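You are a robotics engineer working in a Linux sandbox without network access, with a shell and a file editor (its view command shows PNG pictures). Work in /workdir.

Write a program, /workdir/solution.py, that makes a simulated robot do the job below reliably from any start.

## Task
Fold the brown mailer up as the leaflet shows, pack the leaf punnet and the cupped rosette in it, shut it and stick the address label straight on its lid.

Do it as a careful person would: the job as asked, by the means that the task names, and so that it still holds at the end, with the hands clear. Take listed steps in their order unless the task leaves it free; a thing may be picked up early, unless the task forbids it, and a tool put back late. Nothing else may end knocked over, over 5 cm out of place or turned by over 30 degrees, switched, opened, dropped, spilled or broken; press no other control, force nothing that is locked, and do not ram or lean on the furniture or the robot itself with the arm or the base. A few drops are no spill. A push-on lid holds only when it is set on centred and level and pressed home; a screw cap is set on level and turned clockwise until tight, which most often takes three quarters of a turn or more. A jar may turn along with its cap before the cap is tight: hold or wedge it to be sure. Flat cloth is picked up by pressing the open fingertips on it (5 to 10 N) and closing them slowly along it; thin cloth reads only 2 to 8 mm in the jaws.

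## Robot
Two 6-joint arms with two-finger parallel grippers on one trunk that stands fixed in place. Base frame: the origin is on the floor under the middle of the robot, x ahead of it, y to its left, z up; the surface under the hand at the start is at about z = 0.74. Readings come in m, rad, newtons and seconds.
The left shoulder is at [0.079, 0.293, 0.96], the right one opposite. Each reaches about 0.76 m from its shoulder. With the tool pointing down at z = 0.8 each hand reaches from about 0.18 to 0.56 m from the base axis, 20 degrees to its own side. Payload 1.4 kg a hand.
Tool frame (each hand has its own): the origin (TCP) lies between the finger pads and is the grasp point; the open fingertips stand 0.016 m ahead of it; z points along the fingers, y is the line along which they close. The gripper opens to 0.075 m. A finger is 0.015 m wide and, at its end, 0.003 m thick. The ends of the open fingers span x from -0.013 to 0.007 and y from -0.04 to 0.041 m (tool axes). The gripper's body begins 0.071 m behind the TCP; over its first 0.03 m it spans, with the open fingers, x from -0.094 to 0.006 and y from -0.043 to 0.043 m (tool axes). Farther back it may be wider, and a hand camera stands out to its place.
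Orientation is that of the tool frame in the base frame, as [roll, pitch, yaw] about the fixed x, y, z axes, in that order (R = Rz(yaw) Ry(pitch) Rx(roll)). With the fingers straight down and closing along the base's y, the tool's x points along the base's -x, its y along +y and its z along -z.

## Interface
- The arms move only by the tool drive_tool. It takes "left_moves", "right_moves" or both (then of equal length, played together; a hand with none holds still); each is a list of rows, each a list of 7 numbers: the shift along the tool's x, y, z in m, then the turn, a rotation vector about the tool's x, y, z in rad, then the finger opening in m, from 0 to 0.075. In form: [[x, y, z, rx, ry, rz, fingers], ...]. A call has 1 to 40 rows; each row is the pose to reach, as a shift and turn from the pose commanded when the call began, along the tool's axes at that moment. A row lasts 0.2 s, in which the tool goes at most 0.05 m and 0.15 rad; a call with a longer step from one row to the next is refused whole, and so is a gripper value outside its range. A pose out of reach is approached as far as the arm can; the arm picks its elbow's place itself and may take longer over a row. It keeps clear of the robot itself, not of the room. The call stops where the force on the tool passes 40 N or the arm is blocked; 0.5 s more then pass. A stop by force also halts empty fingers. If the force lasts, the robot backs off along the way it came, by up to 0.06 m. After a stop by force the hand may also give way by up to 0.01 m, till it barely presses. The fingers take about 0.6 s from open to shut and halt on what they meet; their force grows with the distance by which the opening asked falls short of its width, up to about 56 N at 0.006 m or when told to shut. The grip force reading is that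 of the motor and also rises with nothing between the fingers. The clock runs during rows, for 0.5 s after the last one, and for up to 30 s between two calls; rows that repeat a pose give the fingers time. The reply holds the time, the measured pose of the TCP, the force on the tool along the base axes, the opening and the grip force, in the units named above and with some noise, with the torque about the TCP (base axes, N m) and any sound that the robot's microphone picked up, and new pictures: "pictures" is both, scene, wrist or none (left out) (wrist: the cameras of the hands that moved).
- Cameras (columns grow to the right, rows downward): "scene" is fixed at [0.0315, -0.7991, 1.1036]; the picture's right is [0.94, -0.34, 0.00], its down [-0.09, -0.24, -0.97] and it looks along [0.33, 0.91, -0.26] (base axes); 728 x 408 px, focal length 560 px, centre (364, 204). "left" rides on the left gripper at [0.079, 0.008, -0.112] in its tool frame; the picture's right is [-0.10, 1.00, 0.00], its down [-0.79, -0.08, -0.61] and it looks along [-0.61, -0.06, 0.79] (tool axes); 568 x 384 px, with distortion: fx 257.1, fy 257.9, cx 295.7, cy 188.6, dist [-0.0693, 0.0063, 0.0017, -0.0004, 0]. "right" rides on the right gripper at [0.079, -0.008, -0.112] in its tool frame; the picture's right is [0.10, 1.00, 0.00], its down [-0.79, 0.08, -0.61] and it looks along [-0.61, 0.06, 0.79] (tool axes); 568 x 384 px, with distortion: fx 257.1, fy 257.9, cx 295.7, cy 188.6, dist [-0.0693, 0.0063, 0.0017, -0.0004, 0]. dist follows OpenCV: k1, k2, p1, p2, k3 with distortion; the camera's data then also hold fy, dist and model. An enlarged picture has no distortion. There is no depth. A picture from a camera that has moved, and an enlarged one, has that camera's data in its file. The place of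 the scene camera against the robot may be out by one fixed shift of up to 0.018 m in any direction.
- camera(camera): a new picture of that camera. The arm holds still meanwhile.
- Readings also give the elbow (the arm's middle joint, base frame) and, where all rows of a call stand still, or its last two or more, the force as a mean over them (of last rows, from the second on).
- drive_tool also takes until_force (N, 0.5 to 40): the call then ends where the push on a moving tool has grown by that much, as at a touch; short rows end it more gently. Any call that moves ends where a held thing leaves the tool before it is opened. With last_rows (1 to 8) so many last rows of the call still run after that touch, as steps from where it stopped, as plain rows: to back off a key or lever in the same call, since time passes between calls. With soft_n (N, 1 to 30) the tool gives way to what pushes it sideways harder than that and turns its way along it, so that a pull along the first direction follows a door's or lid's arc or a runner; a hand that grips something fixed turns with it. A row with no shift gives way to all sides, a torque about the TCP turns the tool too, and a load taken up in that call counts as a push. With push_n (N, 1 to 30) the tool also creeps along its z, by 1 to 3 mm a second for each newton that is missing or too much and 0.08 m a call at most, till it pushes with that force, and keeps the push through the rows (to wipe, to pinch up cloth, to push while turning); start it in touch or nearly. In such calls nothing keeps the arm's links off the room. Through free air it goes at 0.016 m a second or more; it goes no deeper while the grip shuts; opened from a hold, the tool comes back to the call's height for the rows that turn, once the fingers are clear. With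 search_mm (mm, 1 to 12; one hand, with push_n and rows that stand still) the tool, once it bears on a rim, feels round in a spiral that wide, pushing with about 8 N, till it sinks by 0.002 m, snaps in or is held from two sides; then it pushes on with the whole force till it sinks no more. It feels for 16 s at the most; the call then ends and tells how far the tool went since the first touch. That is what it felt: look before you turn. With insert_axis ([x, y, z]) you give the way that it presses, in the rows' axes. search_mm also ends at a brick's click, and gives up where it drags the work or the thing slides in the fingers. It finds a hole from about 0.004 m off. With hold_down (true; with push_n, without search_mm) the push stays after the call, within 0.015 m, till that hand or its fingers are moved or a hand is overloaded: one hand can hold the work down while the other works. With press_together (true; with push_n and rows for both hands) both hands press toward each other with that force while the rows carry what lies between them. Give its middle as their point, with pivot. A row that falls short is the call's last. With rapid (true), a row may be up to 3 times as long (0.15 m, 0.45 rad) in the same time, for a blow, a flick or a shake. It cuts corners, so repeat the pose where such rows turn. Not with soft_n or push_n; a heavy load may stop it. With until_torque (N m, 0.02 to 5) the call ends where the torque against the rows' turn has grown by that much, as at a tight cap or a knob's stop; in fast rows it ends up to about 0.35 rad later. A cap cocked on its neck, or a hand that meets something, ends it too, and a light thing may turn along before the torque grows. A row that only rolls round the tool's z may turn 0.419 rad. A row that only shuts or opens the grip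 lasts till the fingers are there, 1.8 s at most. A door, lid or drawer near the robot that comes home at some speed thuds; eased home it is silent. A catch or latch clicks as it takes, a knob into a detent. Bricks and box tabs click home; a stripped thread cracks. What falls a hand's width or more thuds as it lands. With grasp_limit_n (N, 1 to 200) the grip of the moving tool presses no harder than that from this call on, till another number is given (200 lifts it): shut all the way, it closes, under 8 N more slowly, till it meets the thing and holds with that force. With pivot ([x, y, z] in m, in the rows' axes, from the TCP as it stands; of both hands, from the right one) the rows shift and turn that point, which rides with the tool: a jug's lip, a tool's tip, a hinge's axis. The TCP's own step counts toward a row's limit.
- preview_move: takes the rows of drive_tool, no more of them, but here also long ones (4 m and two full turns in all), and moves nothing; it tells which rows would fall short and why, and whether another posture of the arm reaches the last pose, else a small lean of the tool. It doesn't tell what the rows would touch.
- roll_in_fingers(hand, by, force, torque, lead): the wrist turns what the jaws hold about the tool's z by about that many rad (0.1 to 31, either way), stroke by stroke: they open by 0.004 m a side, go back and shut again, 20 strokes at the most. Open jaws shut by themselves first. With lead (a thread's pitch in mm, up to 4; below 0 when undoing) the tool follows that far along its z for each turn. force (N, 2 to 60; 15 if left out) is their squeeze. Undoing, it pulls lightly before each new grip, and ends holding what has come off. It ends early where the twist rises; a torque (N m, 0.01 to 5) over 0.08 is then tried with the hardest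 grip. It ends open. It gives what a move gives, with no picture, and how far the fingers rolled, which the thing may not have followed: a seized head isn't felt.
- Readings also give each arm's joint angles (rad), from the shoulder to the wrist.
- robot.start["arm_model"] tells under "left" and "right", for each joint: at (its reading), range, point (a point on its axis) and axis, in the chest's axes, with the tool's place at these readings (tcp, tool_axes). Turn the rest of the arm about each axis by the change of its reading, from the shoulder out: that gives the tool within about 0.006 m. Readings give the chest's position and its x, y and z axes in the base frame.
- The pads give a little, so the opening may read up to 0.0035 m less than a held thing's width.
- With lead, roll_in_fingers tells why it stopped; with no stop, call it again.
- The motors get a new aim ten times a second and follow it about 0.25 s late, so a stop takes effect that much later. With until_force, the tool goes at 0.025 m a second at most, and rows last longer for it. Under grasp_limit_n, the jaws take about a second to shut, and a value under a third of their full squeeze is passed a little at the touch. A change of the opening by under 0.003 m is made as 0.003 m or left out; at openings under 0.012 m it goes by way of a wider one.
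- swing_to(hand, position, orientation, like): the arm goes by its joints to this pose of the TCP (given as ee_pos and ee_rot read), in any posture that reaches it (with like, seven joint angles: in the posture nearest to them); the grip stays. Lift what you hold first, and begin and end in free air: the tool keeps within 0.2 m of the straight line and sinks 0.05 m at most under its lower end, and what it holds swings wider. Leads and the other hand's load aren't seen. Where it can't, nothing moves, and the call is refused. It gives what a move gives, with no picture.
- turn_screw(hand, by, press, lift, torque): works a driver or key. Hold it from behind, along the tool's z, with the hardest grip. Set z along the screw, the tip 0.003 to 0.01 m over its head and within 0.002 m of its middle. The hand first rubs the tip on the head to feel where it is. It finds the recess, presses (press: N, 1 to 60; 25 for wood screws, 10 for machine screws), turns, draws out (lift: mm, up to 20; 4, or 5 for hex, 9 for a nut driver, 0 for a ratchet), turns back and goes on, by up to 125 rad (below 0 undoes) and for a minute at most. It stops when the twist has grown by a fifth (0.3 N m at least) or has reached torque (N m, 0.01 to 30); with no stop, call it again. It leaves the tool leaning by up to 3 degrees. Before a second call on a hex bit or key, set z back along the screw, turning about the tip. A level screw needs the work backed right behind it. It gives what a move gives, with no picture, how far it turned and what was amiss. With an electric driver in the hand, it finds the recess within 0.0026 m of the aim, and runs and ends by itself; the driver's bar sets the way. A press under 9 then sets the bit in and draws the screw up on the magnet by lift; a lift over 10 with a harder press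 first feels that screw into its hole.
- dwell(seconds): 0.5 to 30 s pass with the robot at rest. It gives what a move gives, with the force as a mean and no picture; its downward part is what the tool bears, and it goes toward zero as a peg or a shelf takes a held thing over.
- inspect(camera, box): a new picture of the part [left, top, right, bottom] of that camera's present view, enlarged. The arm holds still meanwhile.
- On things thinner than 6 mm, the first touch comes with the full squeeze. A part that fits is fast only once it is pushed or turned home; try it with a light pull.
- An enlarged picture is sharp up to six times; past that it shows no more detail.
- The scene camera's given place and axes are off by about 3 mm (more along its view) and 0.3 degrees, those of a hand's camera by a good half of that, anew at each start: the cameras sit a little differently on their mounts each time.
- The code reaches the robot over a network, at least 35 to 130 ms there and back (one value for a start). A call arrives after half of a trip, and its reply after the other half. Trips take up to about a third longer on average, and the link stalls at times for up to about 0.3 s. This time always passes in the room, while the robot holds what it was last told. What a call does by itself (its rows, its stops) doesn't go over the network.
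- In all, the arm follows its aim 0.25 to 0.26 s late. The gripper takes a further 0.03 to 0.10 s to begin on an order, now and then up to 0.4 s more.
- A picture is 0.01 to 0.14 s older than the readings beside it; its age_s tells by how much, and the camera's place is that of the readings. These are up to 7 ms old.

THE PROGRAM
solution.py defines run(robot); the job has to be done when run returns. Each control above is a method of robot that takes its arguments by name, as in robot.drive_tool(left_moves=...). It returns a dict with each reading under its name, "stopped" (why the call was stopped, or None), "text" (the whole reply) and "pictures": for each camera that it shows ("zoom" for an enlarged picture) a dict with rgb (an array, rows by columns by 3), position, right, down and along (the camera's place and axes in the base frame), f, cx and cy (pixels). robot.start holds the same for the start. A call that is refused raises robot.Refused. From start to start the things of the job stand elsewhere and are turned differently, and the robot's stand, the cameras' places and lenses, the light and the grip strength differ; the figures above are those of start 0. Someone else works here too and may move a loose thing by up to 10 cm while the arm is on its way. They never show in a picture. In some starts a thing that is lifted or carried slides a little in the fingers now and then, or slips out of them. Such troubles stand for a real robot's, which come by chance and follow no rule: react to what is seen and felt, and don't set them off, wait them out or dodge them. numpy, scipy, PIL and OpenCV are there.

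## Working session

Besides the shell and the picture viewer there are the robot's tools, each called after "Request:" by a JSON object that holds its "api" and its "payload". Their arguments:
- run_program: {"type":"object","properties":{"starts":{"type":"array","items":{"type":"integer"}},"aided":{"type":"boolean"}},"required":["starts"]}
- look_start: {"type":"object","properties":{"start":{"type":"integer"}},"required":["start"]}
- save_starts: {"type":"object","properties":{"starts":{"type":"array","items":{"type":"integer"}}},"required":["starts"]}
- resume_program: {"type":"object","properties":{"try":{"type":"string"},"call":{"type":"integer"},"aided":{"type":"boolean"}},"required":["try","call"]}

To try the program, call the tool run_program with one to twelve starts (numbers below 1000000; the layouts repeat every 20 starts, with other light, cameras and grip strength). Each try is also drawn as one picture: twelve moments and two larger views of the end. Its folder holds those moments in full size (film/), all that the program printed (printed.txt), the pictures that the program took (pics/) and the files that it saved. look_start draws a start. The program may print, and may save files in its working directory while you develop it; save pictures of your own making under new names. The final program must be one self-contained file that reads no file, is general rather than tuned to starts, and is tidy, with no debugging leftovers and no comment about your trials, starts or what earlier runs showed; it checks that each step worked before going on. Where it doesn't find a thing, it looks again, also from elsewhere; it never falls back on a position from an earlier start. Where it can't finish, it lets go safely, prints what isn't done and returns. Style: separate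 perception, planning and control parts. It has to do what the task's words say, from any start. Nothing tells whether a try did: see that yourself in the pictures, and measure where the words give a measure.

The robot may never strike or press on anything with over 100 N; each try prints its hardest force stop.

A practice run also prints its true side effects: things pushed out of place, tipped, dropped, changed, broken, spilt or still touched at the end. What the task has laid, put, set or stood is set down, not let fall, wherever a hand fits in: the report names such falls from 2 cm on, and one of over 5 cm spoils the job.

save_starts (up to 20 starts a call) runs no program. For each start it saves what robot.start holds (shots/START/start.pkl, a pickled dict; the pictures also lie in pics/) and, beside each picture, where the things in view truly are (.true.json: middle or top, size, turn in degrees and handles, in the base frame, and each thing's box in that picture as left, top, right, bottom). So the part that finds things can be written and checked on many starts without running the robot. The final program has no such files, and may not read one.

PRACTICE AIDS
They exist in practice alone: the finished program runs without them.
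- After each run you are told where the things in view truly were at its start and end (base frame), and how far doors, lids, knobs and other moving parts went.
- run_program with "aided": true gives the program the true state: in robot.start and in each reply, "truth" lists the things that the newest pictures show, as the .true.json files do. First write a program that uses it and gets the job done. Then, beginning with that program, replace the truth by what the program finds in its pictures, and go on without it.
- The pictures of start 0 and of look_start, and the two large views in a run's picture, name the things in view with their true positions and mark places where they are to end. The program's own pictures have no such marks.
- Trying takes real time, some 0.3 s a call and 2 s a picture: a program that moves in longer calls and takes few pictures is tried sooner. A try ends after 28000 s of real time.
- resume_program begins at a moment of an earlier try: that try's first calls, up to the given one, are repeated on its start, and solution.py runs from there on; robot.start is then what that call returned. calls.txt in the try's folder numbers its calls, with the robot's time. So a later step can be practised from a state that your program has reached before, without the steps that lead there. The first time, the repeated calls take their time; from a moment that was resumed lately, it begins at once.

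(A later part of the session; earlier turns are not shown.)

```bash
cd /workdir; cat src/m_job.py
```

```text
# ======================================================================
# The job
# ======================================================================

def usual_site(x, yaw=-90):
    return level_pose(x, 0, TABLE_TOP + CARD / 2, yaw * DEG)


class Job:
    """The steps in their order. Each is repeated, from what the pictures then show, till it has worked."""

    def __init__(self, robot):
        self.rig, self.scene, self.spring = Rig(robot), Scene(), Spring()
        self.hands = Hands(self.rig, self.scene)
        self.eye = Eye(self.hands)
        self.holds, self.latched, self.site_cost, self.closer = {}, set(), -np.inf, "left"

    @property
    def mailer(self):
        return self.scene.mailer

    def stages(self):
        return {"finding the things": self.eye.survey, "raising the walls": self.raise_walls,
                "folding the sides": self.fold_sides, "packing": self.pack, "folding the wings": self.fold_wings,
                "shutting the lid": self.shut, "sticking the label on": self.label}

    def achieve(self, name, least, step):
        """Repeat a step till the crease rests at that angle or more."""
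        self.repeat(f"the {name} fold", lambda: self.mailer.degrees(name) >= least, step, family(name))

    def repeat(self, what, done, step, creases=(), tries=6):
        for _ in range(tries):
            if done():
                return
            try:
                step()
            except Trouble as trouble:
                print(f"{what}: {trouble}; looking again")
                self.recover(creases)
        if not done():
            raise Trouble(f"{what} did not work")

    def recover(self, creases):
        """Let go, but for a good hold of the front wall, and measure afresh; creases that were being folded may have sprung back."""
        def sprung():
            return [self.mailer.folded(**{name: share * self.mailer.degrees(name) for name in creases[:3]}) for share in (0.55, 0)]

        for hand in HANDS:
            if self.pinches(OTHER[hand]):
                with contextlib.suppress(Trouble):
                    self.hands.let_go(hand)
                    self.hands.press(OTHER[hand], HOLD_FORCE)
                    return self.track(hand, dict.fromkeys(creases, 25), 0.024, sprung())
        self.clear()
        self.seek(nearest_hand(self.mailer.pose), dict.fromkeys(creases, 25), sprung())
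        self.clear()

    def seek(self, hand, spreads=None, others=()):
        """Measure the mailer, which may have been moved."""
        turned = [self.mailer.placed(self.mailer.site() @ level_pose(0, 0, 0, by * DEG)) for by in (45, -45)]
        for reach, more in ((0.04, []), (0.12, []), (0.12, turned)):
            with contextlib.suppress(Trouble):
                return self.track(hand, spreads, reach, [*more, *others])
        raise Trouble("the mailer is lost")

    def track(self, hand, spreads=None, reach=0.016, others=(), **options):
        """Measure the mailer. A pinched wall and all that the latched sides hold are known to stand square."""
        square = [name for side in self.latched for name in (*side_parts(side), side + " front ear", side + " back ear", "front", "back")]
        square += ["front"] * ("front" in self.holds.values())
        self.scene.mailer, *others = (mailer.folded(**dict.fromkeys(square, 90)) for mailer in (self.mailer, *others))
        self.eye.track(hand, (spreads or {}) | dict.fromkeys(square, 0), reach, others, **options)

    def clear(self):
        """Let go with both hands and park them, as far as that can be done."""
        for hand in sorted(HANDS, key=self.holds.__contains__):
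            if self.rig[hand].tip()[2] < 0.99 or hand in self.holds:
                self.release(hand)
        for hand in HANDS * 2:
            with contextlib.suppress(Trouble):
                self.hands.park(hand)

    def release(self, hand):
        if self.holds.pop(hand, None) == "front" and not self.latched:
            self.scene.mailer = self.mailer.placed(self.mailer.pose @ shift(0.015 * Y)).folded(front=50)
        self.hands.let_go(hand)

    def release_all(self):
        for hand in list(self.holds):
            self.release(hand)

    # ------------------------------------------------------------------ holding the mailer, and moving it

    def team(self, hand, hold, *works, without=()):
        """The other hand's hold, which keeps out of the way of this hand's strokes, and those strokes."""
        strokes = [self.hands.plan(hand, keys, NO_ARM, without) for keys in works]
        staying = max(hold[::-1], key=lambda key: np.linalg.norm(key.push))
        staying.later_cost = staying.cost(self.hands.judge(OTHER[hand], swept(strokes), without))
        return [self.hands.plan(OTHER[hand], hold, NO_ARM, without), *strokes]

    def hold(self, stroke, panel, **options):
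        self.release_all()
        self.hands.make_way(stroke)
        self.hands.follow(stroke, **options)
        self.holds[stroke.hand] = panel

    def site_for(self, plan, usual):
        return choose_site(self.mailer, plan, usual, {hand: self.hands.judge(hand, NO_ARM) for hand in HANDS})

    def cost_of(self, strokes):
        return total_cost(strokes, self.hands.judge("left").things)

    def drag_for(self, plan, usual):
        """Drag the mailer to where the planned strokes are easy; tell which hand should work."""
        best, site, worker = min(((*self.site_for(partial(plan, hand), usual)[::-1], hand) for hand in HANDS), key=lambda found: found[0])
        for bother in (3, 8, 30, 60):
            here, hand = min((self.cost_of(plan(hand, self.mailer)), hand) for hand in HANDS)
            if here < min(best + bother, 100):
                return hand
            self.drag(site, worker)
        raise Trouble("the mailer could not be dragged to where there is room")

    def drag(self, site, onlooker):
        for stop in way_to(self.mailer, site, self.hands.judge(onlooker).things)[0]:
            self.hands.drag(stop)
            self.hands.park(OTHER[onlooker])
            self.track(onlooker, reach=0.024)

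    def pinches(self, hand):
        return self.holds.get(hand) == "front" and CARD / 3 < self.rig[hand].width < 1.6 * CARD

    def pinch_front(self, hand, later_cost):
        """Take the front wall in a way that will also suit later; if there is no room for that, first drag the blank out."""
        sprung = "front" in self.holds.values() and not self.latched
        self.release_all()
        if sprung:
            self.track(hand, {"front": 10}, 0.028)
        for dragged in (False, True):
            keys = take_front(self.mailer, hand)
            keys[-1].later_cost = later_cost
            stroke = self.hands.plan(hand, keys, NO_ARM)
            if dragged or stroke.cost < later_cost.min() + 30:
                break
            self.drag(self.site_for(lambda mailer, **options: [self.hands.plan(hand, take_front(mailer, hand), NO_ARM, **options)],
                                    usual_site(0.37))[0], hand)
        self.hold(stroke, "front")
        self.rig.pinch(hand)
        self.scene.mailer = self.mailer.placed(shift(self.rig[hand].lag() * [1, 1, 0]) @ self.mailer.pose)
        if not self.pinches(hand):
            raise Trouble("the front wall is not between the fingers")

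    def bring(self, hand, site, room=NO_ARM):
        """Take the mailer to the site by its front wall and hold it down there, clear of the other arm's room."""
        arm, judge, goal = self.rig[hand], self.hands.judge(hand, room), self.mailer.placed(site).folded(front=90)
        key = take_front(goal, hand)[-1]
        kept = judge.cost((site @ inv(self.mailer.site()) @ arm.tool())[None], key.span(), goal.boxes(), key.strain())[0]
        if self.holds.get(hand) != "front" or kept > key.cost(judge).min() + 10:
            self.pinch_front(hand, key.cost(judge))
        self.hands.park(OTHER[hand])
        self.hands.transport(hand, site)
        self.hands.press(hand, HOLD_FORCE)
        self.track(OTHER[hand], {"back": 4}, 0.02)
        if abs(apply(inv(self.mailer.poses()["front"]), arm.tip())[2]) > 0.008:
            self.release(hand)
            raise Trouble("the front wall has left the fingers")

    def overfold(self, hand, name, rest, keys_for, spreads):
        """Fold a crease so far that it should spring back to `rest`, and learn from where it does."""
        top = self.spring.top_for(name, rest)
        self.hands.do(hand, keys_for(top))
        self.scene.mailer = self.mailer.folded(**{name: rest})
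        self.track(hand, {name: 15} | spreads)
        self.spring.note(name, top, self.mailer.degrees(name))

    # ------------------------------------------------------------------ the front and back walls

    def raise_walls(self):
        self.achieve("back", 8, self.scoop)
        self.achieve("back", 20, self.lift_back)
        self.achieve("front", 35, self.sweep)
        self.achieve("back", 84, self.set_back)

    def plan_scoop(self, hand, mailer, **options):
        return self.team(hand, hold_down(mailer, "base", -25 * SIDE[hand], -12, 75), scoop_back(mailer, hand), **options)

    def plan_sweep(self, hand, mailer, **options):
        return self.team(hand, rock(mailer, OTHER[hand]), sweep_front(mailer, hand), **options)

    def plan_set_back(self, hand, mailer, **options):
        hold = hold_down(mailer, OTHER[hand] + " inner", -175 * SIDE[hand], 0, 60)
        return self.team(hand, hold, push_back(mailer, hand, self.spring.top_for("back", 92)), **options)

    def scoop(self):
        self.release_all()
        hand = self.drag_for(self.plan_scoop, usual_site(0.29))
        self.hold(self.plan_scoop(hand, self.mailer)[0], "base")
        self.track(hand, reach=0.008)
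        self.hands.do(hand, scoop_back(self.mailer, hand))
        self.track(hand, {"back": 12, "lid": 8, hand + " wing": 15})

    def lift_back(self):
        hand = self.hold_flat()
        self.hands.do(hand, push_back(self.mailer, hand, 65))
        self.track(hand, {"back": 12, "lid": 8, hand + " wing": 8})

    def sweep(self):
        def plan(hand, mailer, **options):
            return self.plan_sweep(hand, mailer, **options) + self.plan_set_back(hand, mailer.folded(front=50), **options)

        self.release_all()
        hand = self.drag_for(plan, usual_site(0.345))
        before = self.mailer
        try:
            self.hold(self.plan_sweep(hand, before)[0], "back")
            self.hands.do(hand, sweep_front(before, hand))
        finally:
            self.scene.mailer = self.mailer.folded(front=50)
            self.hold(self.plan_set_back(hand, before.folded(front=50))[0], "inner")
        self.track(hand, {"front": 25, "back": 12, "lid": 5})

    def hold_flat(self):
        """Have one hand press the blank down by a side flap; tell the other hand."""
        for holder, panel in self.holds.items():
            if panel == "inner" and self.plan_set_back(OTHER[holder], self.mailer)[1].cost < 50:
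                return OTHER[holder]
        self.release_all()
        hand = self.drag_for(self.plan_set_back, usual_site(0.31))
        self.hold(self.plan_set_back(hand, self.mailer)[0], "inner")
        return hand

    def set_back(self):
        hand = self.hold_flat()
        self.overfold(hand, "back", 92, partial(push_back, self.mailer, hand), dict.fromkeys(family("back")[1:], 10) | {"front": 5})

    # ------------------------------------------------------------------ the sides

    def fold_sides(self):
        def bother(side):
            return overhang(self.mailer, side) + sum(self.side_site(side, works)[1] for works in (ear_works, roll_works))

        self.release_all()
        for side in sorted(HANDS, key=bother):
            for wall in WALLS:
                self.achieve(f"{side} {wall} ear", EAR_LEAST, partial(self.set_ear, side, wall))
            self.repeat(f"the {side} wall", lambda: side in self.latched,
                        lambda: (self.roll if curled(self.mailer, side) else self.curl)(side), side_parts(side), 8)

    def plan_side(self, side, works, mailer, **options):
        mailer = mailer.folded(front=90)
        return self.team(side, take_front(mailer, OTHER[side])[-1:], *works(mailer, side), **options)

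    def side_site(self, side, works):
        usual = usual_site(0.39 if works is roll_works else 0.37, -90 - 7 * SIDE[side])
        return self.site_for(partial(self.plan_side, side, works), usual)

    def hold_for(self, side, works):
        """Have the other hand hold the mailer down by its front wall, at a site that suits this side's works."""
        def cost():
            held = self.holds.get(OTHER[side]) == "front"
            return self.cost_of([self.hands.plan(side, keys) for keys in works(self.mailer, side)]) if held else np.inf

        if cost() < 12:
            return
        site, best = self.side_site(side, works)
        for bother in (6, 12, 30, 60):
            if cost() < min(best + bother, 100):
                return
            self.bring(OTHER[side], site, swept(self.plan_side(side, works, self.mailer.placed(site))[1:]))
        raise Trouble("the mailer could not be brought to where there is room")

    def set_ear(self, side, wall):
        if self.mailer.degrees("back") > 96:
            self.straighten_lid(side)
        self.hold_for(side, ear_works)
        self.overfold(side, f"{side} {wall} ear", 93, partial(fold_ear, self.mailer, side, wall), {"back": 5, "lid": 4})

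    def straighten_lid(self, hand):
        self.hold_for(hand, lid_works)
        self.hands.do(hand, push_lid_back(self.mailer, hand))
        self.track(hand, {"lid": 8, "back": 5})

    def curl(self, side):
        """Curl a side flap. One that is up already, yet straight, may have caught under the wing."""
        raised = self.mailer.degrees(side + " outer") > FLAP_LEAST
        self.hold_for(side, roll_works)
        if raised or overhang(self.mailer, side) > 0:
            self.straighten_lid(side)
            self.hold_for(side, roll_works)
        hands, parts = self.hands, side_parts(side)
        stroke = hands.plan(side, curl_flap(self.mailer, side))
        with contextlib.nullcontext() if raised else hands.tipping(OTHER[side]):
            self.scene.mailer = stroke.rows[0][1].mailer
            hands.follow(stroke, parts=slice(1))
        hands.follow(stroke, approach=False, parts=slice(1, 2))
        if np.linalg.norm(self.rig[side].lag()) > 0.025:
            raise Trouble("the flap is caught on its way up")
        hands.follow(stroke, approach=False, parts=slice(2, None))
        straight = [self.mailer.folded(**dict(zip(parts, (angle, 0, 0)))) for angle in (50, 0)]
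        self.track(side, dict.fromkeys(parts, 12) | {"back": 5}, 0.024, straight)

    def roll(self, side):
        """Roll a curled side in, squeeze it and push its tab home, which clicks."""
        hands, parts, clicks = self.hands, side_parts(side), self.rig.clicks
        self.hold_for(side, roll_works)
        if back_is_free(self.mailer):
< truncated lines 307-350 >
...rce * Z)
        self.hands.press(side, 0)
        self.rig.grip(side, arm.width + 0.004, grasp_limit_n=200)
        self.hands.move(side, astride)

    # ------------------------------------------------------------------ the goods

    def plan_pick(self, name, box):
        place = self.scene.places[name]
        obstacles = self.scene.things(["board", name]) | box.boxes()
        return choose_poise(GOODS[name], place, Judge(self.rig[nearest_hand(place)], obstacles, NO_ARM))

    def plan_finish(self, held, closer, box, **options):
        """The strokes that pack, shut and label the box; `held` is how the label will lie in the hand."""
        plan, places = partial(self.hands.plan, other_arm=NO_ARM, **options), self.scene.places
        winged = box.folded(**{side + " wing": 92 for side in HANDS})
        tilted, shut = winged.folded(lid=LID_TILT), winged.folded(lid=90, tuck=90)
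        packing = {name: plan(nearest_hand(places[name]), set_in(box, good)) for name, good in GOODS.items() if name in places}
        for name, stroke in packing.items():
            stroke.cost += self.plan_pick(name, box)[2]
        return [*packing.values(), *(stroke for side in HANDS for stroke in self.plan_wing(side, side == closer, box, **options)),
                plan(closer, lower_lid(tilted, closer) + bend_tuck(tilted, closer)),
                *self.plan_flap(closer, winged.folded(lid=54, tuck=12), **options),
                *[plan(nearest_hand(places["label"]), lay_label(shut, held))] * 2]

    def place_box(self):
        """Stand the open box where the rest of the job is easy, and again if that has become much harder there.

        The site also settles which hand is to bend the lid's flap.
        """
        plans = {hand: partial(self.plan_finish, self.label_grip()[1], hand) for hand in HANDS}
        if self.cost_of(plans[self.closer](self.mailer)) > self.site_cost + 30:
            found = {hand: self.site_for(plan, usual_site(0.385, -90 + 8 * SIDE[hand])) for hand, plan in plans.items()}
            self.closer = min(HANDS, key=lambda hand: found[hand][1])
            site, self.site_cost = found[self.closer]
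            self.repeat("placing the box", lambda: apart(site[None], self.mailer.site())[0] < 0.5,
                        lambda: self.bring(next(iter(self.holds), "left"), site))
            self.clear()

    def pack(self):
        self.repeat("standing the lid upright", lambda: self.mailer.degrees("lid") < 4,
                    lambda: self.straighten_lid(OTHER[next(iter(self.holds), "left")]), ["lid"])
        self.place_box()
        for name in GOODS:
            self.repeat(f"packing the {name}", lambda: name in self.scene.packed, partial(self.put_in, name))

    def put_in(self, name):
        """Find a good, and set it into the box unless it is there."""
        places = self.scene.places
        hand = self.eye.find(name)
        if not self.scene.in_box(places[name]):
            self.hands.park(OTHER[hand])
            self.seek(hand)
            self.place_box()
            grasp = self.pick(hand, name)
            try:
                self.set_down(hand, name)
            except Trouble:
                self.put_back(hand, name, grasp)
                raise
            self.seek(hand)
            self.eye.find(name)
        if self.scene.in_box(places[name]):
            self.scene.packed[name] = inv(self.mailer.pose) @ places.pop(name)

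    def has(self, hand, name):
        return abs(self.rig[hand].width - GOODS[name].size[1]) < 0.008

    def pick(self, hand, name):
        """Take a good gently and lift it, after a last look from just above it; tell the pose of the grasp."""
        good, hands, places = GOODS[name], self.hands, self.scene.places
        frame, poise, _ = self.plan_pick(name, self.mailer)
        hands.go(hand, poise, OPEN)
        seen = self.eye.examine(hand, name, places[name], 0.012)
        if seen is None:
            raise Trouble(f"the {name} is no longer there")
        places[name] = seen
        grasp = max(seen @ good.turns, key=lambda T: np.trace(T.T @ frame)) @ good.grip
        for height in (0.035, 0):
            hands.move(hand, shift(height * Z) @ grasp)
            self.rig.settle(hand)
        self.rig.grip(hand, 0, rows=10, grasp_limit_n=good.squeeze)
        if not self.has(hand, name):
            raise Trouble(f"the {name} is not in the jaws")
        hands.move(hand, shift(0.06 * Z) @ grasp, carrying=True)
        return grasp

    def set_down(self, hand, name):
        def way():
            return [key.poses()[0] for key in set_in(self.mailer, GOODS[name], self.scene.packed.values())]

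        hands = self.hands
        hands.go(hand, way()[0], settle=False)
        self.track(hand, reach=0.028, bearings=[None])
        before, above, near, behind, down = way()
        for T, speed in ((above, 0.04), (near, 0.03)):
            if not self.has(hand, name):
                raise Trouble(f"the {name} has slipped")
            hands.move(hand, T, speed=speed, carrying=True)
            if np.linalg.norm(self.rig[hand].lag()) > 0.012:
                hands.move(hand, above, carrying=True)
                raise Trouble(f"the {name} does not go into the box")
            self.rig.settle(hand)
        self.scene.places[name] = down @ inv(GOODS[name].grip)
        hands.move(hand, behind, down, speed=0.015, carrying=True)
        self.leave(hand, above, before)

    def put_back(self, hand, name, grasp):
        if self.has(hand, name) and self.rig[hand].opening == 0:
            self.hands.go(hand, shift(0.045 * Z) @ grasp)
            self.hands.move(hand, grasp, speed=0.03)
            self.scene.places[name] = grasp @ inv(GOODS[name].grip)
            self.leave(hand, shift(0.06 * Z) @ grasp)

    def leave(self, hand, *way):
        """Loosen the jaws round a good, take them away and open them."""
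        self.rig.grip(hand, self.rig[hand].width + 0.006)
        self.hands.move(hand, *way)
        self.rig.grip(hand, OPEN, grasp_limit_n=200)

    # ------------------------------------------------------------------ the lid

    def fold_wings(self):
        self.seek("left", {"lid": 5})
        for side in (OTHER[self.closer], self.closer):
            self.achieve(side + " wing", 86, partial(self.set_wing, side))

    def plan_wing(self, side, tilting, mailer, **options):
        return self.team(side, take_lid(mailer, OTHER[side], tilting), fold_wing(mailer, side, 148), **options)

    def hold_lid(self, hand):
        if self.holds.get(hand) != "lid":
            other = OTHER[hand]
            if self.mailer.degrees("lid") < 10:
                self.place_box()
            self.hold(self.plan_wing(other, other == self.closer, self.mailer)[0], "lid", parts=slice(-1))
            self.track(other, {"lid": 5})

    def set_wing(self, side):
        self.hold_lid(OTHER[side])
        self.overfold(side, side + " wing", 93, partial(fold_wing, self.mailer, side), {"lid": 5})

    def shut(self):
        self.repeat("shutting the lid", lambda: self.mailer.degrees("lid") >= LID_SHUT, self.advance_lid, ["lid", "tuck"], 9)
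        self.clear()

    def advance_lid(self):
        lid, tuck = self.mailer.degrees("lid"), self.mailer.degrees("tuck")
        if tuck < 8 or lid < 30:
            self.bend_flap()
        elif lid + tuck < 160:
            self.tuck_flap()
        else:
            self.clear()
            hand = nearest_hand(self.mailer.pose)
            self.press_home(self.hands.plan(hand, press_lid(self.mailer, hand, 16)), 0)

    def press_home(self, stroke, part):
        """Press the lid, from that part of the stroke on. Among the rim's edges its last degrees are better felt than seen."""
        self.hands.follow(stroke, approach=not part, parts=slice(part, -1))
        felt = 90 - max(self.rig[stroke.hand].lag()[2], 0) / 0.07 / DEG
        self.hands.follow(stroke, approach=False, parts=slice(-1, None))
        self.track(stroke.hand, {"lid": 6, "tuck": 0}, 0.028, others=[self.mailer.folded(lid=54, tuck=62)])
        if self.mailer.degrees("lid") > 78:
            self.scene.mailer = self.mailer.folded(lid=felt, tuck=180 - felt)
            if felt < LID_SHUT:
                self.knock(stroke.hand)

    def knock(self, hand):
        """Knock lightly on the back wall, so that a good which has slid under the flap slides back."""
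        stroke = self.hands.plan(hand, run_up(self.mailer))
        self.hands.follow(stroke, parts=slice(1))
        start = self.rig[hand].goal
        self.hands.play({hand: [shift(-by * self.mailer.pose[:3, 1]) @ start for by in (0.045, 0.09, 0.09)]})
        self.scene.mailer = self.mailer.placed(self.mailer.pose @ shift(-0.03 * Y))
        self.hands.move(hand, start, stroke.rows[0][0], speed=0.08)
        self.track(hand, reach=0.028)

    def bend_flap(self):
        hands, hand, holder = self.hands, self.closer, OTHER[self.closer]
        self.hold_lid(holder)
        hands.park(hand)
        hands.carry(holder, "lid", self.mailer.folded(lid=LID_TILT), down=4)
        self.track(hand, {"lid": 6, "tuck": 5})
        keys = lower_lid(self.mailer, hand)[:3]
        hands.do(hand, keys)
        self.release(holder)
        self.track(holder, {"lid": 5})
        hands.park(holder)
        if abs(apply(inv(self.mailer.poses()["lid"]), self.rig[hand].tip()) - keys[-1].point).max() > 0.015:
            raise Trouble("the lid has got away from the finger")
        hands.do(hand, lower_lid(self.mailer, hand)[3:] + bend_tuck(self.mailer, hand), onward=True)
        self.track(hand, {"lid": 12, "tuck": 14})

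    def plan_flap(self, hand, mailer, **options):
        return self.team(hand, back_box(mailer.folded(lid=36, tuck=110), OTHER[hand]), tuck_in(mailer, hand), **options)

    def tuck_flap(self):
        """One finger guides the flap into the box, while the other hand backs the box and then presses the lid."""
        hands, before = self.hands, self.mailer
        hand = min(HANDS, key=lambda hand: self.cost_of(self.plan_flap(hand, before)))
        backer, arm = OTHER[hand], self.rig[hand]
        self.hold(self.plan_flap(hand, before)[0], "back")
        self.scene.mailer = before
        stroke, along = hands.plan(hand, tuck_in(before, hand)), before.pose[:3, 1]
        hands.follow(stroke, parts=slice(-1))
        inside, key = stroke.rows[-1]
        hands.move(hand, inside, speed=0.02)
        hands.play({each: [self.rig[each].goal] * 4 for each in HANDS}, None, dict.fromkeys(HANDS, np.zeros(3)))
        self.holds = {hand: "tuck"}
        self.scene.mailer = key.mailer.placed(shift(along * (along @ arm.lag())) @ before.pose)
        hands.move(backer, shift(0.02 * along + 0.01 * Z) @ self.rig[backer].goal)
        pressing = hands.plan(backer, press_lid(self.mailer, backer, 14))
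        hands.follow(pressing, parts=slice(1))
        hands.move(hand, arm.goal @ shift(-0.075 * Z))
        self.holds = {}
        hands.park(hand)
        self.press_home(pressing, 1)

    # ------------------------------------------------------------------ the label

    def label(self):
        self.repeat("the label", lambda: "label" not in self.scene.places, self.stick_label)
        self.seek("right", {"lid": 6})
        self.scene.mailer = self.mailer.folded(lid=min(self.mailer.degrees("lid"), LID_SHUT - 1))
        self.shut()
        wanted = self.mailer.pose @ shift(np.array([LABEL_PLACE, 0, LID_TOP]) * MM)
        seen = self.eye.examine(self.eye.free_hand(wanted), "loose label", wanted, 0.025, [Z, (-0.4, 0, 1)], 30 * DEG)
        if seen is None or abs(yaw_of(inv(wanted) @ seen)) > 8 * DEG:
            raise Trouble("the label does not lie straight on the lid")
        self.clear()

    def label_grip(self, box=None):
        """How best to take the label for a box, or for one at a usual site."""
        label = self.scene.places["label"]
        boxes = [box] if box else [self.mailer.placed(usual_site(0.39, yaw)) for yaw in (-100, -90, -80)]
        return choose_label_grip(label, boxes, self.hands.judge(nearest_hand(label), NO_ARM, ["label", "feeder"]))

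    def stick_label(self):
        hand = self.eye.find("label")
        _, held, least = self.label_grip()
        if self.label_grip(self.mailer)[2] > least + 25:
            self.drag_for(lambda _, box, **options: [self.hands.plan(hand, lay_label(box, held), NO_ARM, **options)], usual_site(0.4))
        self.hands.park(OTHER[hand])
        held = self.peel(hand)
        self.hands.go(hand, self.hands.plan(hand, lay_label(self.mailer, held)).rows[0][0])
        self.seek(OTHER[hand])
        tool, bearings = self.rig[hand].tool(), [(-0.2, SIDE[hand] * y, 1) for y in (0.3, 0, 0.7)]
        seen = self.eye.examine(OTHER[hand], "loose label", tool @ held, 0.012, bearings, 25 * DEG)
        if seen is None:
            raise Trouble("the label is not in the jaws")
        self.hands.park(OTHER[hand])
        self.scene.places["feeder"] = self.scene.places.pop("label")
        self.lay(hand, inv(tool) @ seen)
        self.clear()

    def peel(self, hand):
        """Pinch the label's free end and peel it off its feeder; tell how it lies in the hand."""
        label, hands = self.scene.places["label"], self.hands
        grip, held, cost = self.label_grip(self.mailer)
        if cost > 100:
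            raise Trouble("the label cannot be brought to the lid")
        hands.go(hand, grip @ shift(-0.05 * Z), 0.04)
        for T in (grip @ shift(-0.02 * Z), grip):
            hands.move(hand, T)
            self.rig.settle(hand)
        self.rig.grip(hand, 0, rows=6)
        ways = np.array([(0, 3, 15), (0, 12, 30), (0, 25, 50), (0, 25, 100)]) * MM
        hands.move(hand, *shift(ways @ label[:3, :3].T) @ grip, speed=0.03)
        return held

    def lay(self, hand, held):
        """Roll the label on, pin it with the other hand, slide the finger out from under it and dab it down."""
        hands, other, mailer = self.hands, OTHER[hand], self.mailer
        hands.do(hand, lay_label(mailer, held))
        pin = dab(mailer, 0, 22, 6)
        hands.do(other, [Key(mailer, "base", (15, 25, 100)), *pin[:4]])
        T = self.rig[hand].goal
        opened = [T @ shift(np.sign(T[2, 1]) * width / 2 * Y) for width in (0.004, 0.008, 0.012, 0.012, 0.012)]
        hands.play({hand: opened}, {hand: [0.004, 0.008, 0.012]})
        ways = np.array([(0, -35, 4), (30 * SIDE[hand], -40, 20), (120 * SIDE[hand], -40, 60)]) * MM
        hands.move(hand, *shift(ways @ mailer.pose[:3, :3].T) @ opened[-1], speed=0.025)
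        hands.park(hand)
        hands.do(other, pin[4:] + [key for v in (8, -6, -18, -30, 31) for key in dab(mailer, 0, v, 6)], onward=True)


def run(robot):
    job = Job(robot)
    stages = job.stages()
    try:
        for name, stage in list(stages.items()):
            stage()
            del stages[name]
    except (Trouble, robot.Refused) as trouble:
        print(f"Giving up: {trouble}. Not done: {', '.join(stages)}.")
        job.clear()
```

```bash
cd /workdir; sed -n 305,352p src/m_job.py; cat src/e_plan.py; cat src/e_stroke.py
```

```text
        self.hold_for(side, roll_works)
        if back_is_free(self.mailer):
            hands.do(side, nudge_back(self.mailer, side))
            self.track(side, {"back": 4, "lid": 4} | dict.fromkeys(parts, 4))
        stood = self.side_stands(side)
        hands.do(side, roll_side(self.mailer, side))
        self.scene.mailer = self.mailer.folded(**dict.fromkeys(parts, 90))
        hands.press(OTHER[side], HOLD_FORCE / 2)
        for force in (14, 18, 22):
            self.flatten(side)
            self.stroke_down(side, force)
            if self.rig.clicks > clicks:
                break
        self.rig.grip(side, 0.03)
        hands.do(side, press_ridge(self.mailer, side, 18), onward=True)
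        hands.press(OTHER[side], HOLD_FORCE)
        if self.rig.clicks == clicks:
            self.rig.dwell(20)
        self.track(side, dict.fromkeys(parts, 12) | {"back": 5}, others=[self.mailer.folded(**dict.fromkeys(parts, 50))])
        if self.side_stands(side) and (stood or self.rig.clicks > clicks):
            self.latched.add(side)

    def side_stands(self, side):
        outer, top, inner = map(self.mailer.degrees, side_parts(side))
        return outer > 78 and top + inner > 155

    def flatten(self, side):
        """Squeeze the rolled wall flat, which also tells where it stands. Rocking frees a tab that has caught on the base."""
        arm, (across, along) = self.rig[side], self.mailer.pose[:3, :2].T
        self.rig.grip(side, 0, rows=6, grasp_limit_n=45)
        if arm.width > 1.25 * WALL_WIDTH:
            ways = [from_rotvec(along * SIDE[side] * angle * DEG) @ arm.goal[:3, :3] for angle in (12, -3, 14, 0)]
            self.hands.move(side, *tip_pose(np.array(ways), apply(arm.goal, TIP)))
        if not 0.7 * WALL_WIDTH < arm.width < 1.25 * WALL_WIDTH:
            raise Trouble("the wall is not flat between the jaws")
        off = across @ (arm.tip() - apply(self.mailer.pose, SIDE[side] * RIDGE * X))
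        self.scene.mailer = self.mailer.placed(shift(off * across) @ self.mailer.pose)

    def stroke_down(self, side, force):
        """Let the jaws slide down the wall with a light grip, so that they draw its inner half toward the slot."""
        arm, across = self.rig[side], self.mailer.pose[:3, 0]
        astride = shift(across * (across @ arm.lag())) @ arm.goal
        self.rig.grip(side, arm.width + 0.004, rows=3, grasp_limit_n=9)
        self.rig.grip(side, 0, rows=8)
        with contextlib.suppress(Trouble):
            self.hands.move(side, shift(-0.01 * Z) @ astride, speed=0.015, push=-force * Z)
        self.hands.press(side, 0)
        self.rig.grip(side, arm.width + 0.004, grasp_limit_n=200)


# ======================================================================
# Planning: free ways for the arms
# ======================================================================

class Room:
    """What one arm has to keep clear of."""

    def __init__(self, hand, boxes, other_arm, opening):
        self.hand, self.other_arm, self.opening = hand, other_arm, opening
        self.blocks = Blocks(boxes)

    def gaps(self, q):
        balls = arm_balls(self.hand, q, self.opening)
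        return np.append(self.blocks.gaps(balls[:-5]), gap_between(balls, self.other_arm) - 0.03)

    def way(self, start, goal):
        """Joint angles from start to goal with free straight stretches between them, roomy ones if there are any."""
        way = self._search(start, goal, 0.024, 700) or self._search(start, goal, 0.014, 4000)
        if not way:
            raise Trouble(f"the {self.hand} arm finds no free way")
        return way

    def _search(self, start, goal, room, attempts):
        near = [(q, np.minimum(self.gaps(q) - 0.002, room)) for q in (start, goal)]

        def free(q):
            need = np.minimum(*(least + 0.06 * np.abs(q - end).max() for end, least in near))
            return (self.gaps(q) >= np.minimum(need, room)).all()

        def joined(a, b):
            count = int(np.abs(b - a).max() / 0.035) + 1
            return all(free(a + (b - a) * k / count) for k in sorted(range(1, count + 1), key=lambda k: -(k & -k)))

        if joined(start, goal):
            return [goal]
        random = np.random.default_rng(0)
        trees = [[(start, None)], [(goal, None)]]
        for attempt in range(attempts):
            grown, other = trees[attempt % 2], trees[1 - attempt % 2]
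            aim = start + (goal - start) * random.uniform() + random.normal(size=6) * (0.25 + attempt / 3000)
            aim = np.clip(aim, JOINT_LOW + 0.1, JOINT_HIGH - 0.1)
            parent = min(grown, key=lambda node: np.linalg.norm(node[0] - aim))
            q = parent[0] + (aim - parent[0]) * min(1, 0.4 / np.linalg.norm(aim - parent[0]))
            if joined(parent[0], q):
                grown.append((q, parent))
                meeting = min(other, key=lambda node: np.linalg.norm(node[0] - q))
                if joined(q, meeting[0]):
                    halves = [lineage(grown[-1]), lineage(meeting)][::1 - 2 * (attempt % 2)]
                    return straightened(halves[0][::-1] + halves[1], joined)
        return []


def lineage(node):
    return [] if node is None else [node[0]] + lineage(node[1])


def straightened(way, joined):
    """The way without its start and without the corners that can be cut."""
    kept, at = [], 0
    while at < len(way) - 1:
        at = next(k for k in range(len(way) - 1, at, -1) if k == at + 1 or joined(way[at], way[k]))
        kept.append(way[at])
    return kept


# ======================================================================
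# Planning: strokes of a hand on the mailer
# ======================================================================

def orientation_grid(leans=90, rolls=24, widest=66 * DEG):
    """Evenly spread orientations of a tool that points more or less down."""
    k = np.arange(leans)
    by, toward = np.arccos(1 - (1 - np.cos(widest)) * k / (leans - 1)), k * np.pi * (3 - np.sqrt(5))
    leaned = rot_z(toward) @ rot_y(by) @ rot_z(-toward)
    return (leaned[:, None] @ rot_z(np.arange(rolls) * 2 * np.pi / rolls) @ DOWN).reshape(-1, 3, 3)


ANY_WAY = orientation_grid()
NO_ARM = np.array([[0, 0, 0, 0.001]])
TABLE = (shift([0.5, 0.0, TABLE_TOP - 0.1]), cuboid(2.0, 2.0, 0.2))


def shortage(have, want, scale):
    return (np.maximum(want - have, 0) / scale) ** 2


class Key:
    """A moment of a stroke: a point of the tool lies at a point of a panel and pushes.

    Lengths are in mm and forces in N, along the axes of the flat blank; `ways` are the tool's allowed orientations
    in the level frame of the mailer, `later_push` is a downward push that is to follow at this pose, and `shy` is
    extra room to leave in front of the open lid.
    """

    def __init__(self, mailer, panel, point, push=(0, 0, 0), opening=0, ways=ANY_WAY, tool=(0, 0, 0), rows=1,
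                 stop=False, rigid=False, wait=0, settle=False, insist=False, later_push=0, shy=0):
        self.mailer, self.panel, self.rows, self.rigid, self.shy = mailer, panel, rows, rigid, shy * MM
        self.stop, self.wait, self.settle, self.insist = stop or settle or insist or wait > 0, wait, settle, insist
        self.point, self.push = np.array(point) * MM, np.array(push, float)
        self.opening, self.tool = opening * MM, TIP + np.array(tool) * MM
        self.ways = rot_z(yaw_of(mailer.pose)) @ np.reshape(ways, (-1, 3, 3))
        self.reached, self.later_cost, self.later_push = False, 0, later_push

    def place(self):
        return apply(self.mailer.poses()[self.panel], self.point)

    def force(self):
        return self.mailer.poses()[self.panel][:3, :3] @ self.push

    def span(self):
        """The opening with which the hand is rated: what is held between the jaws is not in their way."""
        return max(self.opening, 0.022 * self.rigid)

    def poses(self):
        return tip_pose(self.ways, self.place(), self.tool)

    def strain(self):
        return self.force() - self.later_push * Z

    def cost(self, judge):
        return np.zeros(1) if self.reached else judge.cost(self.poses(), self.span(), self.slabs(), self.strain()) + self.later_cost

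    def slabs(self):
        """The panels as obstacles. Those being touched are thickened on their far side, so nothing goes through."""
        slabs = self.mailer.boxes()
        if self.shy:
            slabs |= {name: (slabs[name][0] @ shift(self.shy * Z), PANELS[name].slab) for name in family("lid")}
        if self.opening == 0 and abs(self.point[2]) > CARD / 3:
            for name in family(self.panel):
                if name == self.panel or abs(self.mailer.angles[name]) < 20 * DEG and self.panel != "base":
                    slabs[name] = slabs[name][0] @ shift(-np.sign(self.point[2]) * BACKING / 2 * Z), PANELS[name].thick_slab
        return slabs

    def toward(self, other, t):
        """The moment a fraction t of the way to the other key."""
        between = copy.copy(other)
        between.mailer = self.mailer.toward(other.mailer, t)
        point = self.point if self.panel == other.panel else apply(inv(self.mailer.poses()[other.panel]), self.place())
        push = self.force() @ self.mailer.poses()[other.panel][:3, :3]
        between.point, between.push = point + t * (other.point - point), push + t * (other.push - push)
        between.opening = self.opening + t * (other.opening - self.opening)
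        between.tool = self.tool + t * (other.tool - self.tool)
        between.stop = other.stop and t == 1
        return between


class Judge:
    """Rates poses of one hand: 0 is comfortable and clear of everything, a few is tight, 100 or more will not do."""

    def __init__(self, arm, things, other_arm):
        self.arm, self.other_arm = arm, other_arm
        self.things = Blocks(TRUNK | things)

    def parts(self, poses, opening, slabs, push=(0, 0, 0)):
        """The costs of each pose by cause; `slabs` are the panels, which only the fingertips may come near.

        The command for a push lies well beyond the pose, and has to keep off the robot's plinth too.
        """
        q = inverse(self.arm.hand, poses)
        readings = q - self.arm.calibration.values[:6]
        margin = joint_margin(readings)
        costs = {"joints": shortage(margin, 0.3, 0.12) + 100 * (margin < 0.06),
                 "stretch": shortage(q[:, 2] - FOREARM_BEND, 1.1, 0.25)}
        live = np.flatnonzero(margin >= 0.06)
        if len(live) == 0:
            return costs
        balls = arm_balls(self.arm.hand, q[live], opening)
        tips = apply(poses[live], TIP + np.outer([-0.5, 0.5], Y) * opening)
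        from_tips = np.linalg.norm(balls[:, :, None, :3] - tips[:, None], axis=3).min(2)
        padded = balls + np.clip(0.16 * from_tips - 5 * MM, -5 * MM, 8 * MM)[..., None] * [0, 0, 0, 1]
        panels = Blocks({"table": TABLE} | slabs)
        found = dict(zip(panels.names, shortage(panels.gaps(padded[:, :-5]), 0, 3 * MM)))
        gaps = self.things.gaps(balls[:, :-5])
        found |= zip(self.things.names, shortage(gaps, 15 * MM, 6 * MM) + 100 * (gaps < 2 * MM))
        gap = gap_between(balls, self.other_arm)
        found["other arm"] = shortage(gap, 35 * MM, 10 * MM) + 100 * (gap < 10 * MM)
        if np.linalg.norm(push) > 5:
            commanded = arm_balls(self.arm.hand, readings[live] + self.arm.lead(q[live], push), opening)
            gap = Blocks({"plinth": PLINTH}).gaps(commanded[:, :-5])[0]
            found["command"] = shortage(gap, 8 * MM, 5 * MM) + 100 * (gap < -12 * MM)
        for name, cost in found.items():
            costs[name] = np.zeros(len(poses))
            costs[name][live] = cost
        return costs

    def cost(self, poses, opening, slabs, push=(0, 0, 0)):
        return sum(self.parts(poses, opening, slabs, push).values()) + 0.5 * (1 + poses[:, 2, 2])


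class Stroke:
    """The rows of a stroke through its keys, with the tool turned the best way at each."""

    def __init__(self, judge, keys, step=0.008):
        self.hand = judge.arm.hand
        chosen, self.cost = self._best_ways(judge, keys)
        self.corners = list(zip(chosen, keys))
        self.rows = self.corners[:1]
        for A, B, a, b in zip(chosen, chosen[1:], keys, keys[1:]):
            way = 2 * np.linalg.norm(a.toward(b, 0.5).place() - a.place())
            turn = np.abs(inverse(self.hand, A) - inverse(self.hand, B)).max()
            count = max(b.rows, int(max(way / step, turn / 0.09) + 0.5))
            for t in np.arange(1, count + 1) / count:
                key = a.toward(b, t)
                self.rows.append((tip_pose(blend(A, B, t)[:3, :3], key.place(), key.tool), key))
        self.cost += 100 * (judge.arm.margin(np.array([T for T, _ in self.rows])).min() < 0.01)

    def _best_ways(self, judge, keys, kept=250):
        layers, total, before, best = [], None, None, None
        for key in keys:
            poses, cost = key.poses(), key.cost(judge)
            best = best if key.rigid and layers else np.argsort(cost)[:kept]
            q, cost, parents = inverse(self.hand, poses[best]), cost[best], None
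            if total is not None:
                moves = total + 2 * ((q[:, None] - before) ** 2).sum(2) + 1e4 * key.rigid * (1 - np.eye(len(q), len(before)))
                parents, cost = moves.argmin(1), cost + moves.min(1)
            layers.append((poses[best], parents))
            total, before = cost, q
        at, chosen = total.argmin(), []
        for poses, parents in layers[::-1]:
            chosen.insert(0, poses[at])
            at = None if parents is None else parents[at]
        return chosen, total.min()

    def samples(self, count):
        return [self.rows[int(k)] for k in np.linspace(0, len(self.rows) - 1, count)]

    def swept(self):
        """Balls that fill the room which the arm and the moving panels need."""
        arm = np.vstack([arm_balls(self.hand, inverse(self.hand, T), key.opening) for T, key in self.corners + self.samples(10)])
        arm = arm[np.unique(np.round(arm / 0.014), axis=0, return_index=True)[1]]
        points = np.array([borders(key.mailer)[0, ::6] for _, key in self.samples(16)])
        moving = points[np.linalg.norm(points - points[0], axis=2) > 0.03]
        return np.vstack([arm, np.pad(moving, ((0, 0), (0, 1)), constant_values=-0.014)])

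    def parts(self):
        """The rows from one stop to the next."""
        ends = [k + 1 for k, (_, key) in enumerate(self.rows[:-1]) if k and key.stop]
        return [self.rows[a:b] for a, b in zip([0] + ends, ends + [None])]


def swept(strokes):
    return np.vstack([NO_ARM, *(stroke.swept() for stroke in strokes)])


# ======================================================================
# Planning: where the mailer should lie for the next strokes, and how to drag it there
# ======================================================================

SITES = level_pose(*grid(np.arange(0.29, 0.445, 0.0125), np.arange(-0.2, 0.201, 0.02), TABLE_TOP + CARD / 2,
                         np.arange(-115, -64, 5) * DEG))
DRAG_FORCE, HOLD_FORCE = 13, 20
UPRIGHT = orientation_grid(14, 12, 36 * DEG)


def crowding(mailer, moves, things, every=7):
    """The cost of the mailer's nearness to the things, after each of the moves. Brushing the leaflet does no harm."""
    gaps = things.gaps(moved_balls(moves, np.pad(borders(mailer)[0, ::every], ((0, 0), (0, 1)))))
    return sum(shortage(gap, 10 * MM, 12 * MM) if name == "leaflet" else shortage(gap, 14 * MM, 5 * MM) + 40 * (gap < MM)
               for name, gap in zip(things.names, gaps))


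def total_cost(strokes, things):
    """The cost of strokes, and of the room that the mailer takes up meanwhile."""
    crowded = max(crowding(key.mailer, np.eye(4)[None], things, 2)[0] for stroke in strokes for _, key in stroke.corners)
    return sum(stroke.cost for stroke in strokes) + crowded


def rough_cost(strokes, moves, judges, every):
    """The cost of strokes after each of the moves, were the tool's turn against the mailer left as it is."""
    total = 0
    for stroke in strokes:
        judge = judges[stroke.hand]
        costs = [judge.cost(moves @ T, key.span(), {}, key.strain()) + crowding(key.mailer, moves, judge.things) / 3
                 for T, key in stroke.corners[::-every]]
        total += 2 * np.mean(costs, axis=0) + 0.5 * np.max(costs, axis=0)
    return total


def apart(sites, site):
    """How unlike some sites are to another: 1 for a shift of 25 mm, or a turn of 8 degrees."""
    return np.hypot(np.linalg.norm(sites[:, :2, 3] - site[:2, 3], axis=1) / 0.025, wrap(yaw_of(sites) - yaw_of(site)) / (8 * DEG))


def way_to(mailer, site, things):
    """The sites by which the mailer gets to the given one, round a corner if need be, and the cost of that way."""
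    here = mailer.site()
    start, end = (np.array([*T[:3, 3], yaw_of(T)]) for T in (here, site))
    xs, ys, _, yaws = np.linspace(start, end, 3).T
    corners = np.column_stack(grid(xs, [*ys, ys.min() - 0.04, ys.max() + 0.04], end[2], yaws))
    stages = np.concatenate([np.linspace(start, corners, 7), np.linspace(corners, end, 7)[1:]])
    crowded = crowding(mailer, level_pose(*stages.reshape(-1, 4).T) @ inv(here), things, 3).reshape(len(stages), -1)
    corners = level_pose(*corners.T)
    legs = np.array([apart(corners, here), apart(corners, site)])
    longer = legs.sum(0) - apart(site[None], here)
    brushing = (np.maximum(crowded[1:] - max(crowded[-1, 0], 2), 0).reshape(2, 6, -1).mean(1) * legs).sum(0)
    cost = 2 * np.maximum(crowded.max(0) - max(crowded[0, 0], crowded[-1, 0], 2), 0) + 0.3 * brushing + 0.5 * longer
    best = cost.argmin()
    return [corners[best], site][int(longer[best] < 0.01):], cost[best]


def choose_site(mailer, plan, usual, judges):
    """The site at which the strokes that `plan` makes for a mailer are easiest, and what they cost there."""
    here, things = mailer.site(), judges["left"].things
    toll = 0.15 * apart(SITES, here) + (apart(SITES, usual) / 5) ** 2
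    among, best, found = np.arange(len(SITES)), usual, {}
    for _ in range(3):
        strokes = plan(mailer.placed(best), without=EVERYTHING)
        for every, kept in ((4, 160), (1, 60)):
            guess = toll[among] + rough_cost(strokes, SITES[among] @ inv(best), judges, every)
            among = among[np.argsort(guess)[:kept]]
        for _ in range(4):
            if len(among):
                k, site = among[0], SITES[among[0]]
                toll[k] += way_to(mailer, site, things)[1]
                found[k] = total_cost(plan(mailer.placed(site)), things)
                among = among[apart(SITES[among], site) > 1]
        k = min(found, key=lambda k: found[k] + toll[k])
        best, among = SITES[k], np.setdiff1d(np.flatnonzero(apart(SITES, SITES[k]) < 3.5), list(found))
    return best, found[k]


def drag_holds(mailer, goal, judges):
    """For each hand, a pose in the mailer's frame at which its fingertip can press and take the blank, or the shut box, to the goal."""
    stages = [mailer.toward(mailer.placed(goal), t) for t in (0, 0.5, 1)]
    options = {}
    for hand in HANDS:
        spots = ([(45, 0)] + [(115, 0), (180, 0)] * int(mailer.degrees(hand + " outer") < 4)
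                 + [(45, 80), (45, 160)] * int(mailer.degrees("back") < 4))
        w = LID_TOP if mailer.degrees("lid") > 80 else CARD / 2 / MM
        holds = np.concatenate([tip_pose(UPRIGHT, np.array([SIDE[hand] * u, v, w]) * MM) for u, v in spots])
        cost = sum(judges[hand].cost(stage.pose @ holds, 0, stage.boxes(), -DRAG_FORCE * Z)
                   + shortage(apply(stage.pose @ holds, TIP)[:, 0], 0.28, 0.01) for stage in stages)
        best = np.argsort(cost.reshape(len(spots), -1))[:, :3] + len(UPRIGHT) * np.arange(len(spots))[:, None]
        options[hand] = [(holds[k], cost[k], [arm_balls(hand, inverse(hand, stage.pose @ holds[k]), 0) for stage in stages])
                         for k in best.ravel()]

    def pair_cost(pair):
        (A, cost_a, balls_a), (B, cost_b, balls_b) = pair
        gap = min(map(gap_between, balls_a, balls_b))
        return cost_a + cost_b + shortage(gap, 0.04, 0.004) + shortage(np.linalg.norm(A[:3, 3] - B[:3, 3]), 0.22, 0.05)

    pair = min(itertools.product(*options.values()), key=pair_cost)
    if pair_cost(pair) > 100:
        raise Trouble("the hands cannot both reach the mailer to drag it")
    return {hand: option[0] for hand, option in zip(HANDS, pair)}
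```

```bash
cd /workdir/dev; cat q35.py | head -40; cat q47.py; cat q48.py; cat q41.py; cat ../src/b_scene.py
```

```text
exec(open('/workdir/dev/fake.py').read().split("if __name__")[0])
import glob
def jobof(f):
    c,(rig,scene,spring,holds,O,stage,more)=fetch(f)
    job=object.__new__(Job); job.rig,job.scene,job.spring,job.holds=rig,scene,spring,holds; job.hands=Hands(rig,scene); job.__dict__.update(more); return job
if __name__=='__main__':
  for d in sorted(glob.glob('/workdir/runs/117_*')):
    L=[l for l in open(d+'/dev.txt') if re.match(r'#\d+ roll',l)]
    # first roll of the first side: take the first track line after it
    c,_,side=L[0].split()[:3]
    nxt=[l for l in open(d+'/dev.txt') if re.match(r'#\d+ ',l) and int(l.split()[0][1:])>int(c[1:])][0]
    job=jobof(d+'/ck_%04d.pkz'%int(nxt.split()[0][1:]))
    M=job.mailer.folded(back=80,**dict(zip(side_parts(side),(52,35,72))))
    out=[]
    for u,v in((66,132),(60,120),(55,104),(72,145),(76,170),(30,170)):
        s=SIDE[side]
        def key(angle,u,v,w,push=0,**o): return Key(M.folded(back=angle),"back",(s*u,v,w),(0,0,push),**o)
        K=[key(80,u+30,v+33,-30),key(80,u,v,-10),key(97,u,v,-3,2),key(88,u,v,-10),key(88,u+30,v+33,-30)]
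        S=job.hands.plan(side,K); out.append('%.0f'%S.cost)
    print(d[-7:],side,'(%.0f %.0f %.0f)'%(*M.pose[:2,3]*1000,yaw_of(M.pose)/DEG),out)
exec(open('/workdir/dev/q40.py').read().split("if __name__=='__main__':\n for run")[0])
for d in sorted(glob.glob('/workdir/runs/123_start*')+glob.glob('/workdir/runs/117_start*')):
    t=open(d+'/dev.txt').read(); C=calls(d)
    for m in re.finditer(r'#(\d+) stick_label.*?\n  #(\d+) look label \S+ \S+ \((\S+) (\S+) (\S+)\)',t):
        job=jobof(d+'/ck_%04d.pkz'%int(m[1])); arm=job.rig['right']; L=level_pose(int(m[3])*MM,int(m[4])*MM,FEEDER_TOP,int(m[5])*DEG)
        ks=[k for k in range(int(m[2]),int(m[2])+60) if k in C and 0.038<C[k][1].get('right_grip_width',0)<0.042]
        k=ks[0]
        while k+1 in ks: k+=1
        P=[inv(L)@arm.calibration.tool(inverse('right',read_pose(C[j][1],'right')),0) for j in(k,k+1)]
        z=P[0][:3,2]
        print(d[-2:],k,'tip',(apply(P[0],TIP)*1000).round(),'lean %.0f skew %.0f'%(np.arccos(-z[2])/DEG,np.arctan2(-z[0],z[1])/DEG),'x',P[0][0,0].round(1),'shut moved',((apply(P[1],TIP)-apply(P[0],TIP))*1000).round(),'w',C[k+1][1]['right_grip_width'],'g',C[k+1][1]['right_grip_force'],'q',inverse('right',read_pose(C[k][1],'right')).round(1),(job.rig['right'].calibration.values[:6]/DEG).round(1) if k==726 else '')
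from lib import *
import glob
for d in sorted(glob.glob('/workdir/runs/123_start*')+glob.glob('/workdir/runs/117_start*')):
    for f in sorted(glob.glob(d+'/lk_*.pkz')):
        n,pics,frame,reach,turn,t,O=fetch(f)
        if n!='loose label' or reach[0]>0.02: continue
        for p in pics: p.depth=p.depth.astype(np.float32)
        T,r=LOOKS[n].search(pics,frame,reach,turn); e=inv(frame)@T
        if r>0.17: print(d[-2:],'%.2f'%r,(e[:2,3]*1000).round(1),'%.1f'%(yaw_of(e)/DEG))
exec(open('/workdir/dev/q35.py').read().split("if __name__=='__main__':\n  for")[0])
for d in sorted(glob.glob('/workdir/runs/123_*')):
  for l in open(d+'/dev.txt'):
    m=re.match(r'#(\d+) lift_flap (\w+)',l)
    if not m: continue
    job=jobof(d+'/ck_%04d.pkz'%int(m[1])); side=m[2]
    site,best=job.side_site(side,roll_works)
    S=job.plan_side(side,roll_works,job.mailer.placed(site))
    print(d[-2:],side,'(%.0f %.0f %.0f)'%(*site[:2,3]*1000,yaw_of(site)/DEG),'%.1f'%best,['%.1f'%s.cost for s in S],flush=True)


# ======================================================================
# The things round the mailer
# ======================================================================

BOARD_TOP, FEEDER_TOP, LEAFLET_LEAN = 0.752, 0.815, 30 * DEG
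LABEL_SIZE = np.array([62, 72]) * MM
SHAPES = {
    "leaflet": (pose(rot_x(-LEAFLET_LEAN), np.zeros(3)) @ shift([0, 0.05, 0.16]), cuboid(0.44, 0.1, 0.32)),
    "feeder": (shift([0, 0.047, -0.038]), cuboid(0.12, 0.118, 0.075)),
    "label": (np.eye(4), cuboid(*LABEL_SIZE, 0.002)),
    "board": (shift([0, 0, -0.006]), cuboid(0.13, 0.22, 0.012)),
    "punnet": (shift([0, 0, 0.0085]), cuboid(0.085, 0.052, 0.017)),
    "rosette": (shift([0, 0, 0.0115]), cuboid(0.048, 0.048, 0.023))}
EVERYTHING = [*SHAPES, "far side"]
UNEXPLORED = {"table top": (shift([0.5, 0, TABLE_TOP]), cuboid(2, 2, 0.17)),
              "far side": (level_pose(0.53, 0, TABLE_TOP, -np.pi / 2) @ SHAPES["leaflet"][0], cuboid(2, 0.1, 0.32))}


class Scene:
    """Where the mailer and the other things are, as far as is known; what is packed has its pose in the mailer's frame."""

    def __init__(self):
        self.mailer = Mailer(level_pose(0.32, 0, TABLE_TOP + CARD / 2, -np.pi / 2))
        self.places, self.packed = {}, {}
        self.unexplored = set(UNEXPLORED)

    def things(self, without=()):
        """The obstacles besides the mailer, and where there may be some that have not been seen yet."""
        places = ({"feeder": self.places["label"]} if "label" in self.places else {}) | self.places
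        found = {name: (T @ SHAPES[name][0], SHAPES[name][1]) for name, T in places.items()}
        found |= {name: UNEXPLORED[name] for name in self.unexplored}
        return {name: block for name, block in found.items() if name not in without}

    def in_box(self, T):
        return (np.abs((inv(self.mailer.pose) @ T)[:2, 3]) < [0.06, 0.035]).all()

    def level_at(self, T):
        """The height of what lies under a pose: the mailer's floor, the board or the table."""
        if self.in_box(T):
            return TABLE_TOP + CARD
        on_board = "board" not in self.places or (np.abs((inv(self.places["board"]) @ T)[:2, 3]) < [0.07, 0.115]).all()
        return BOARD_TOP if on_board else TABLE_TOP
```

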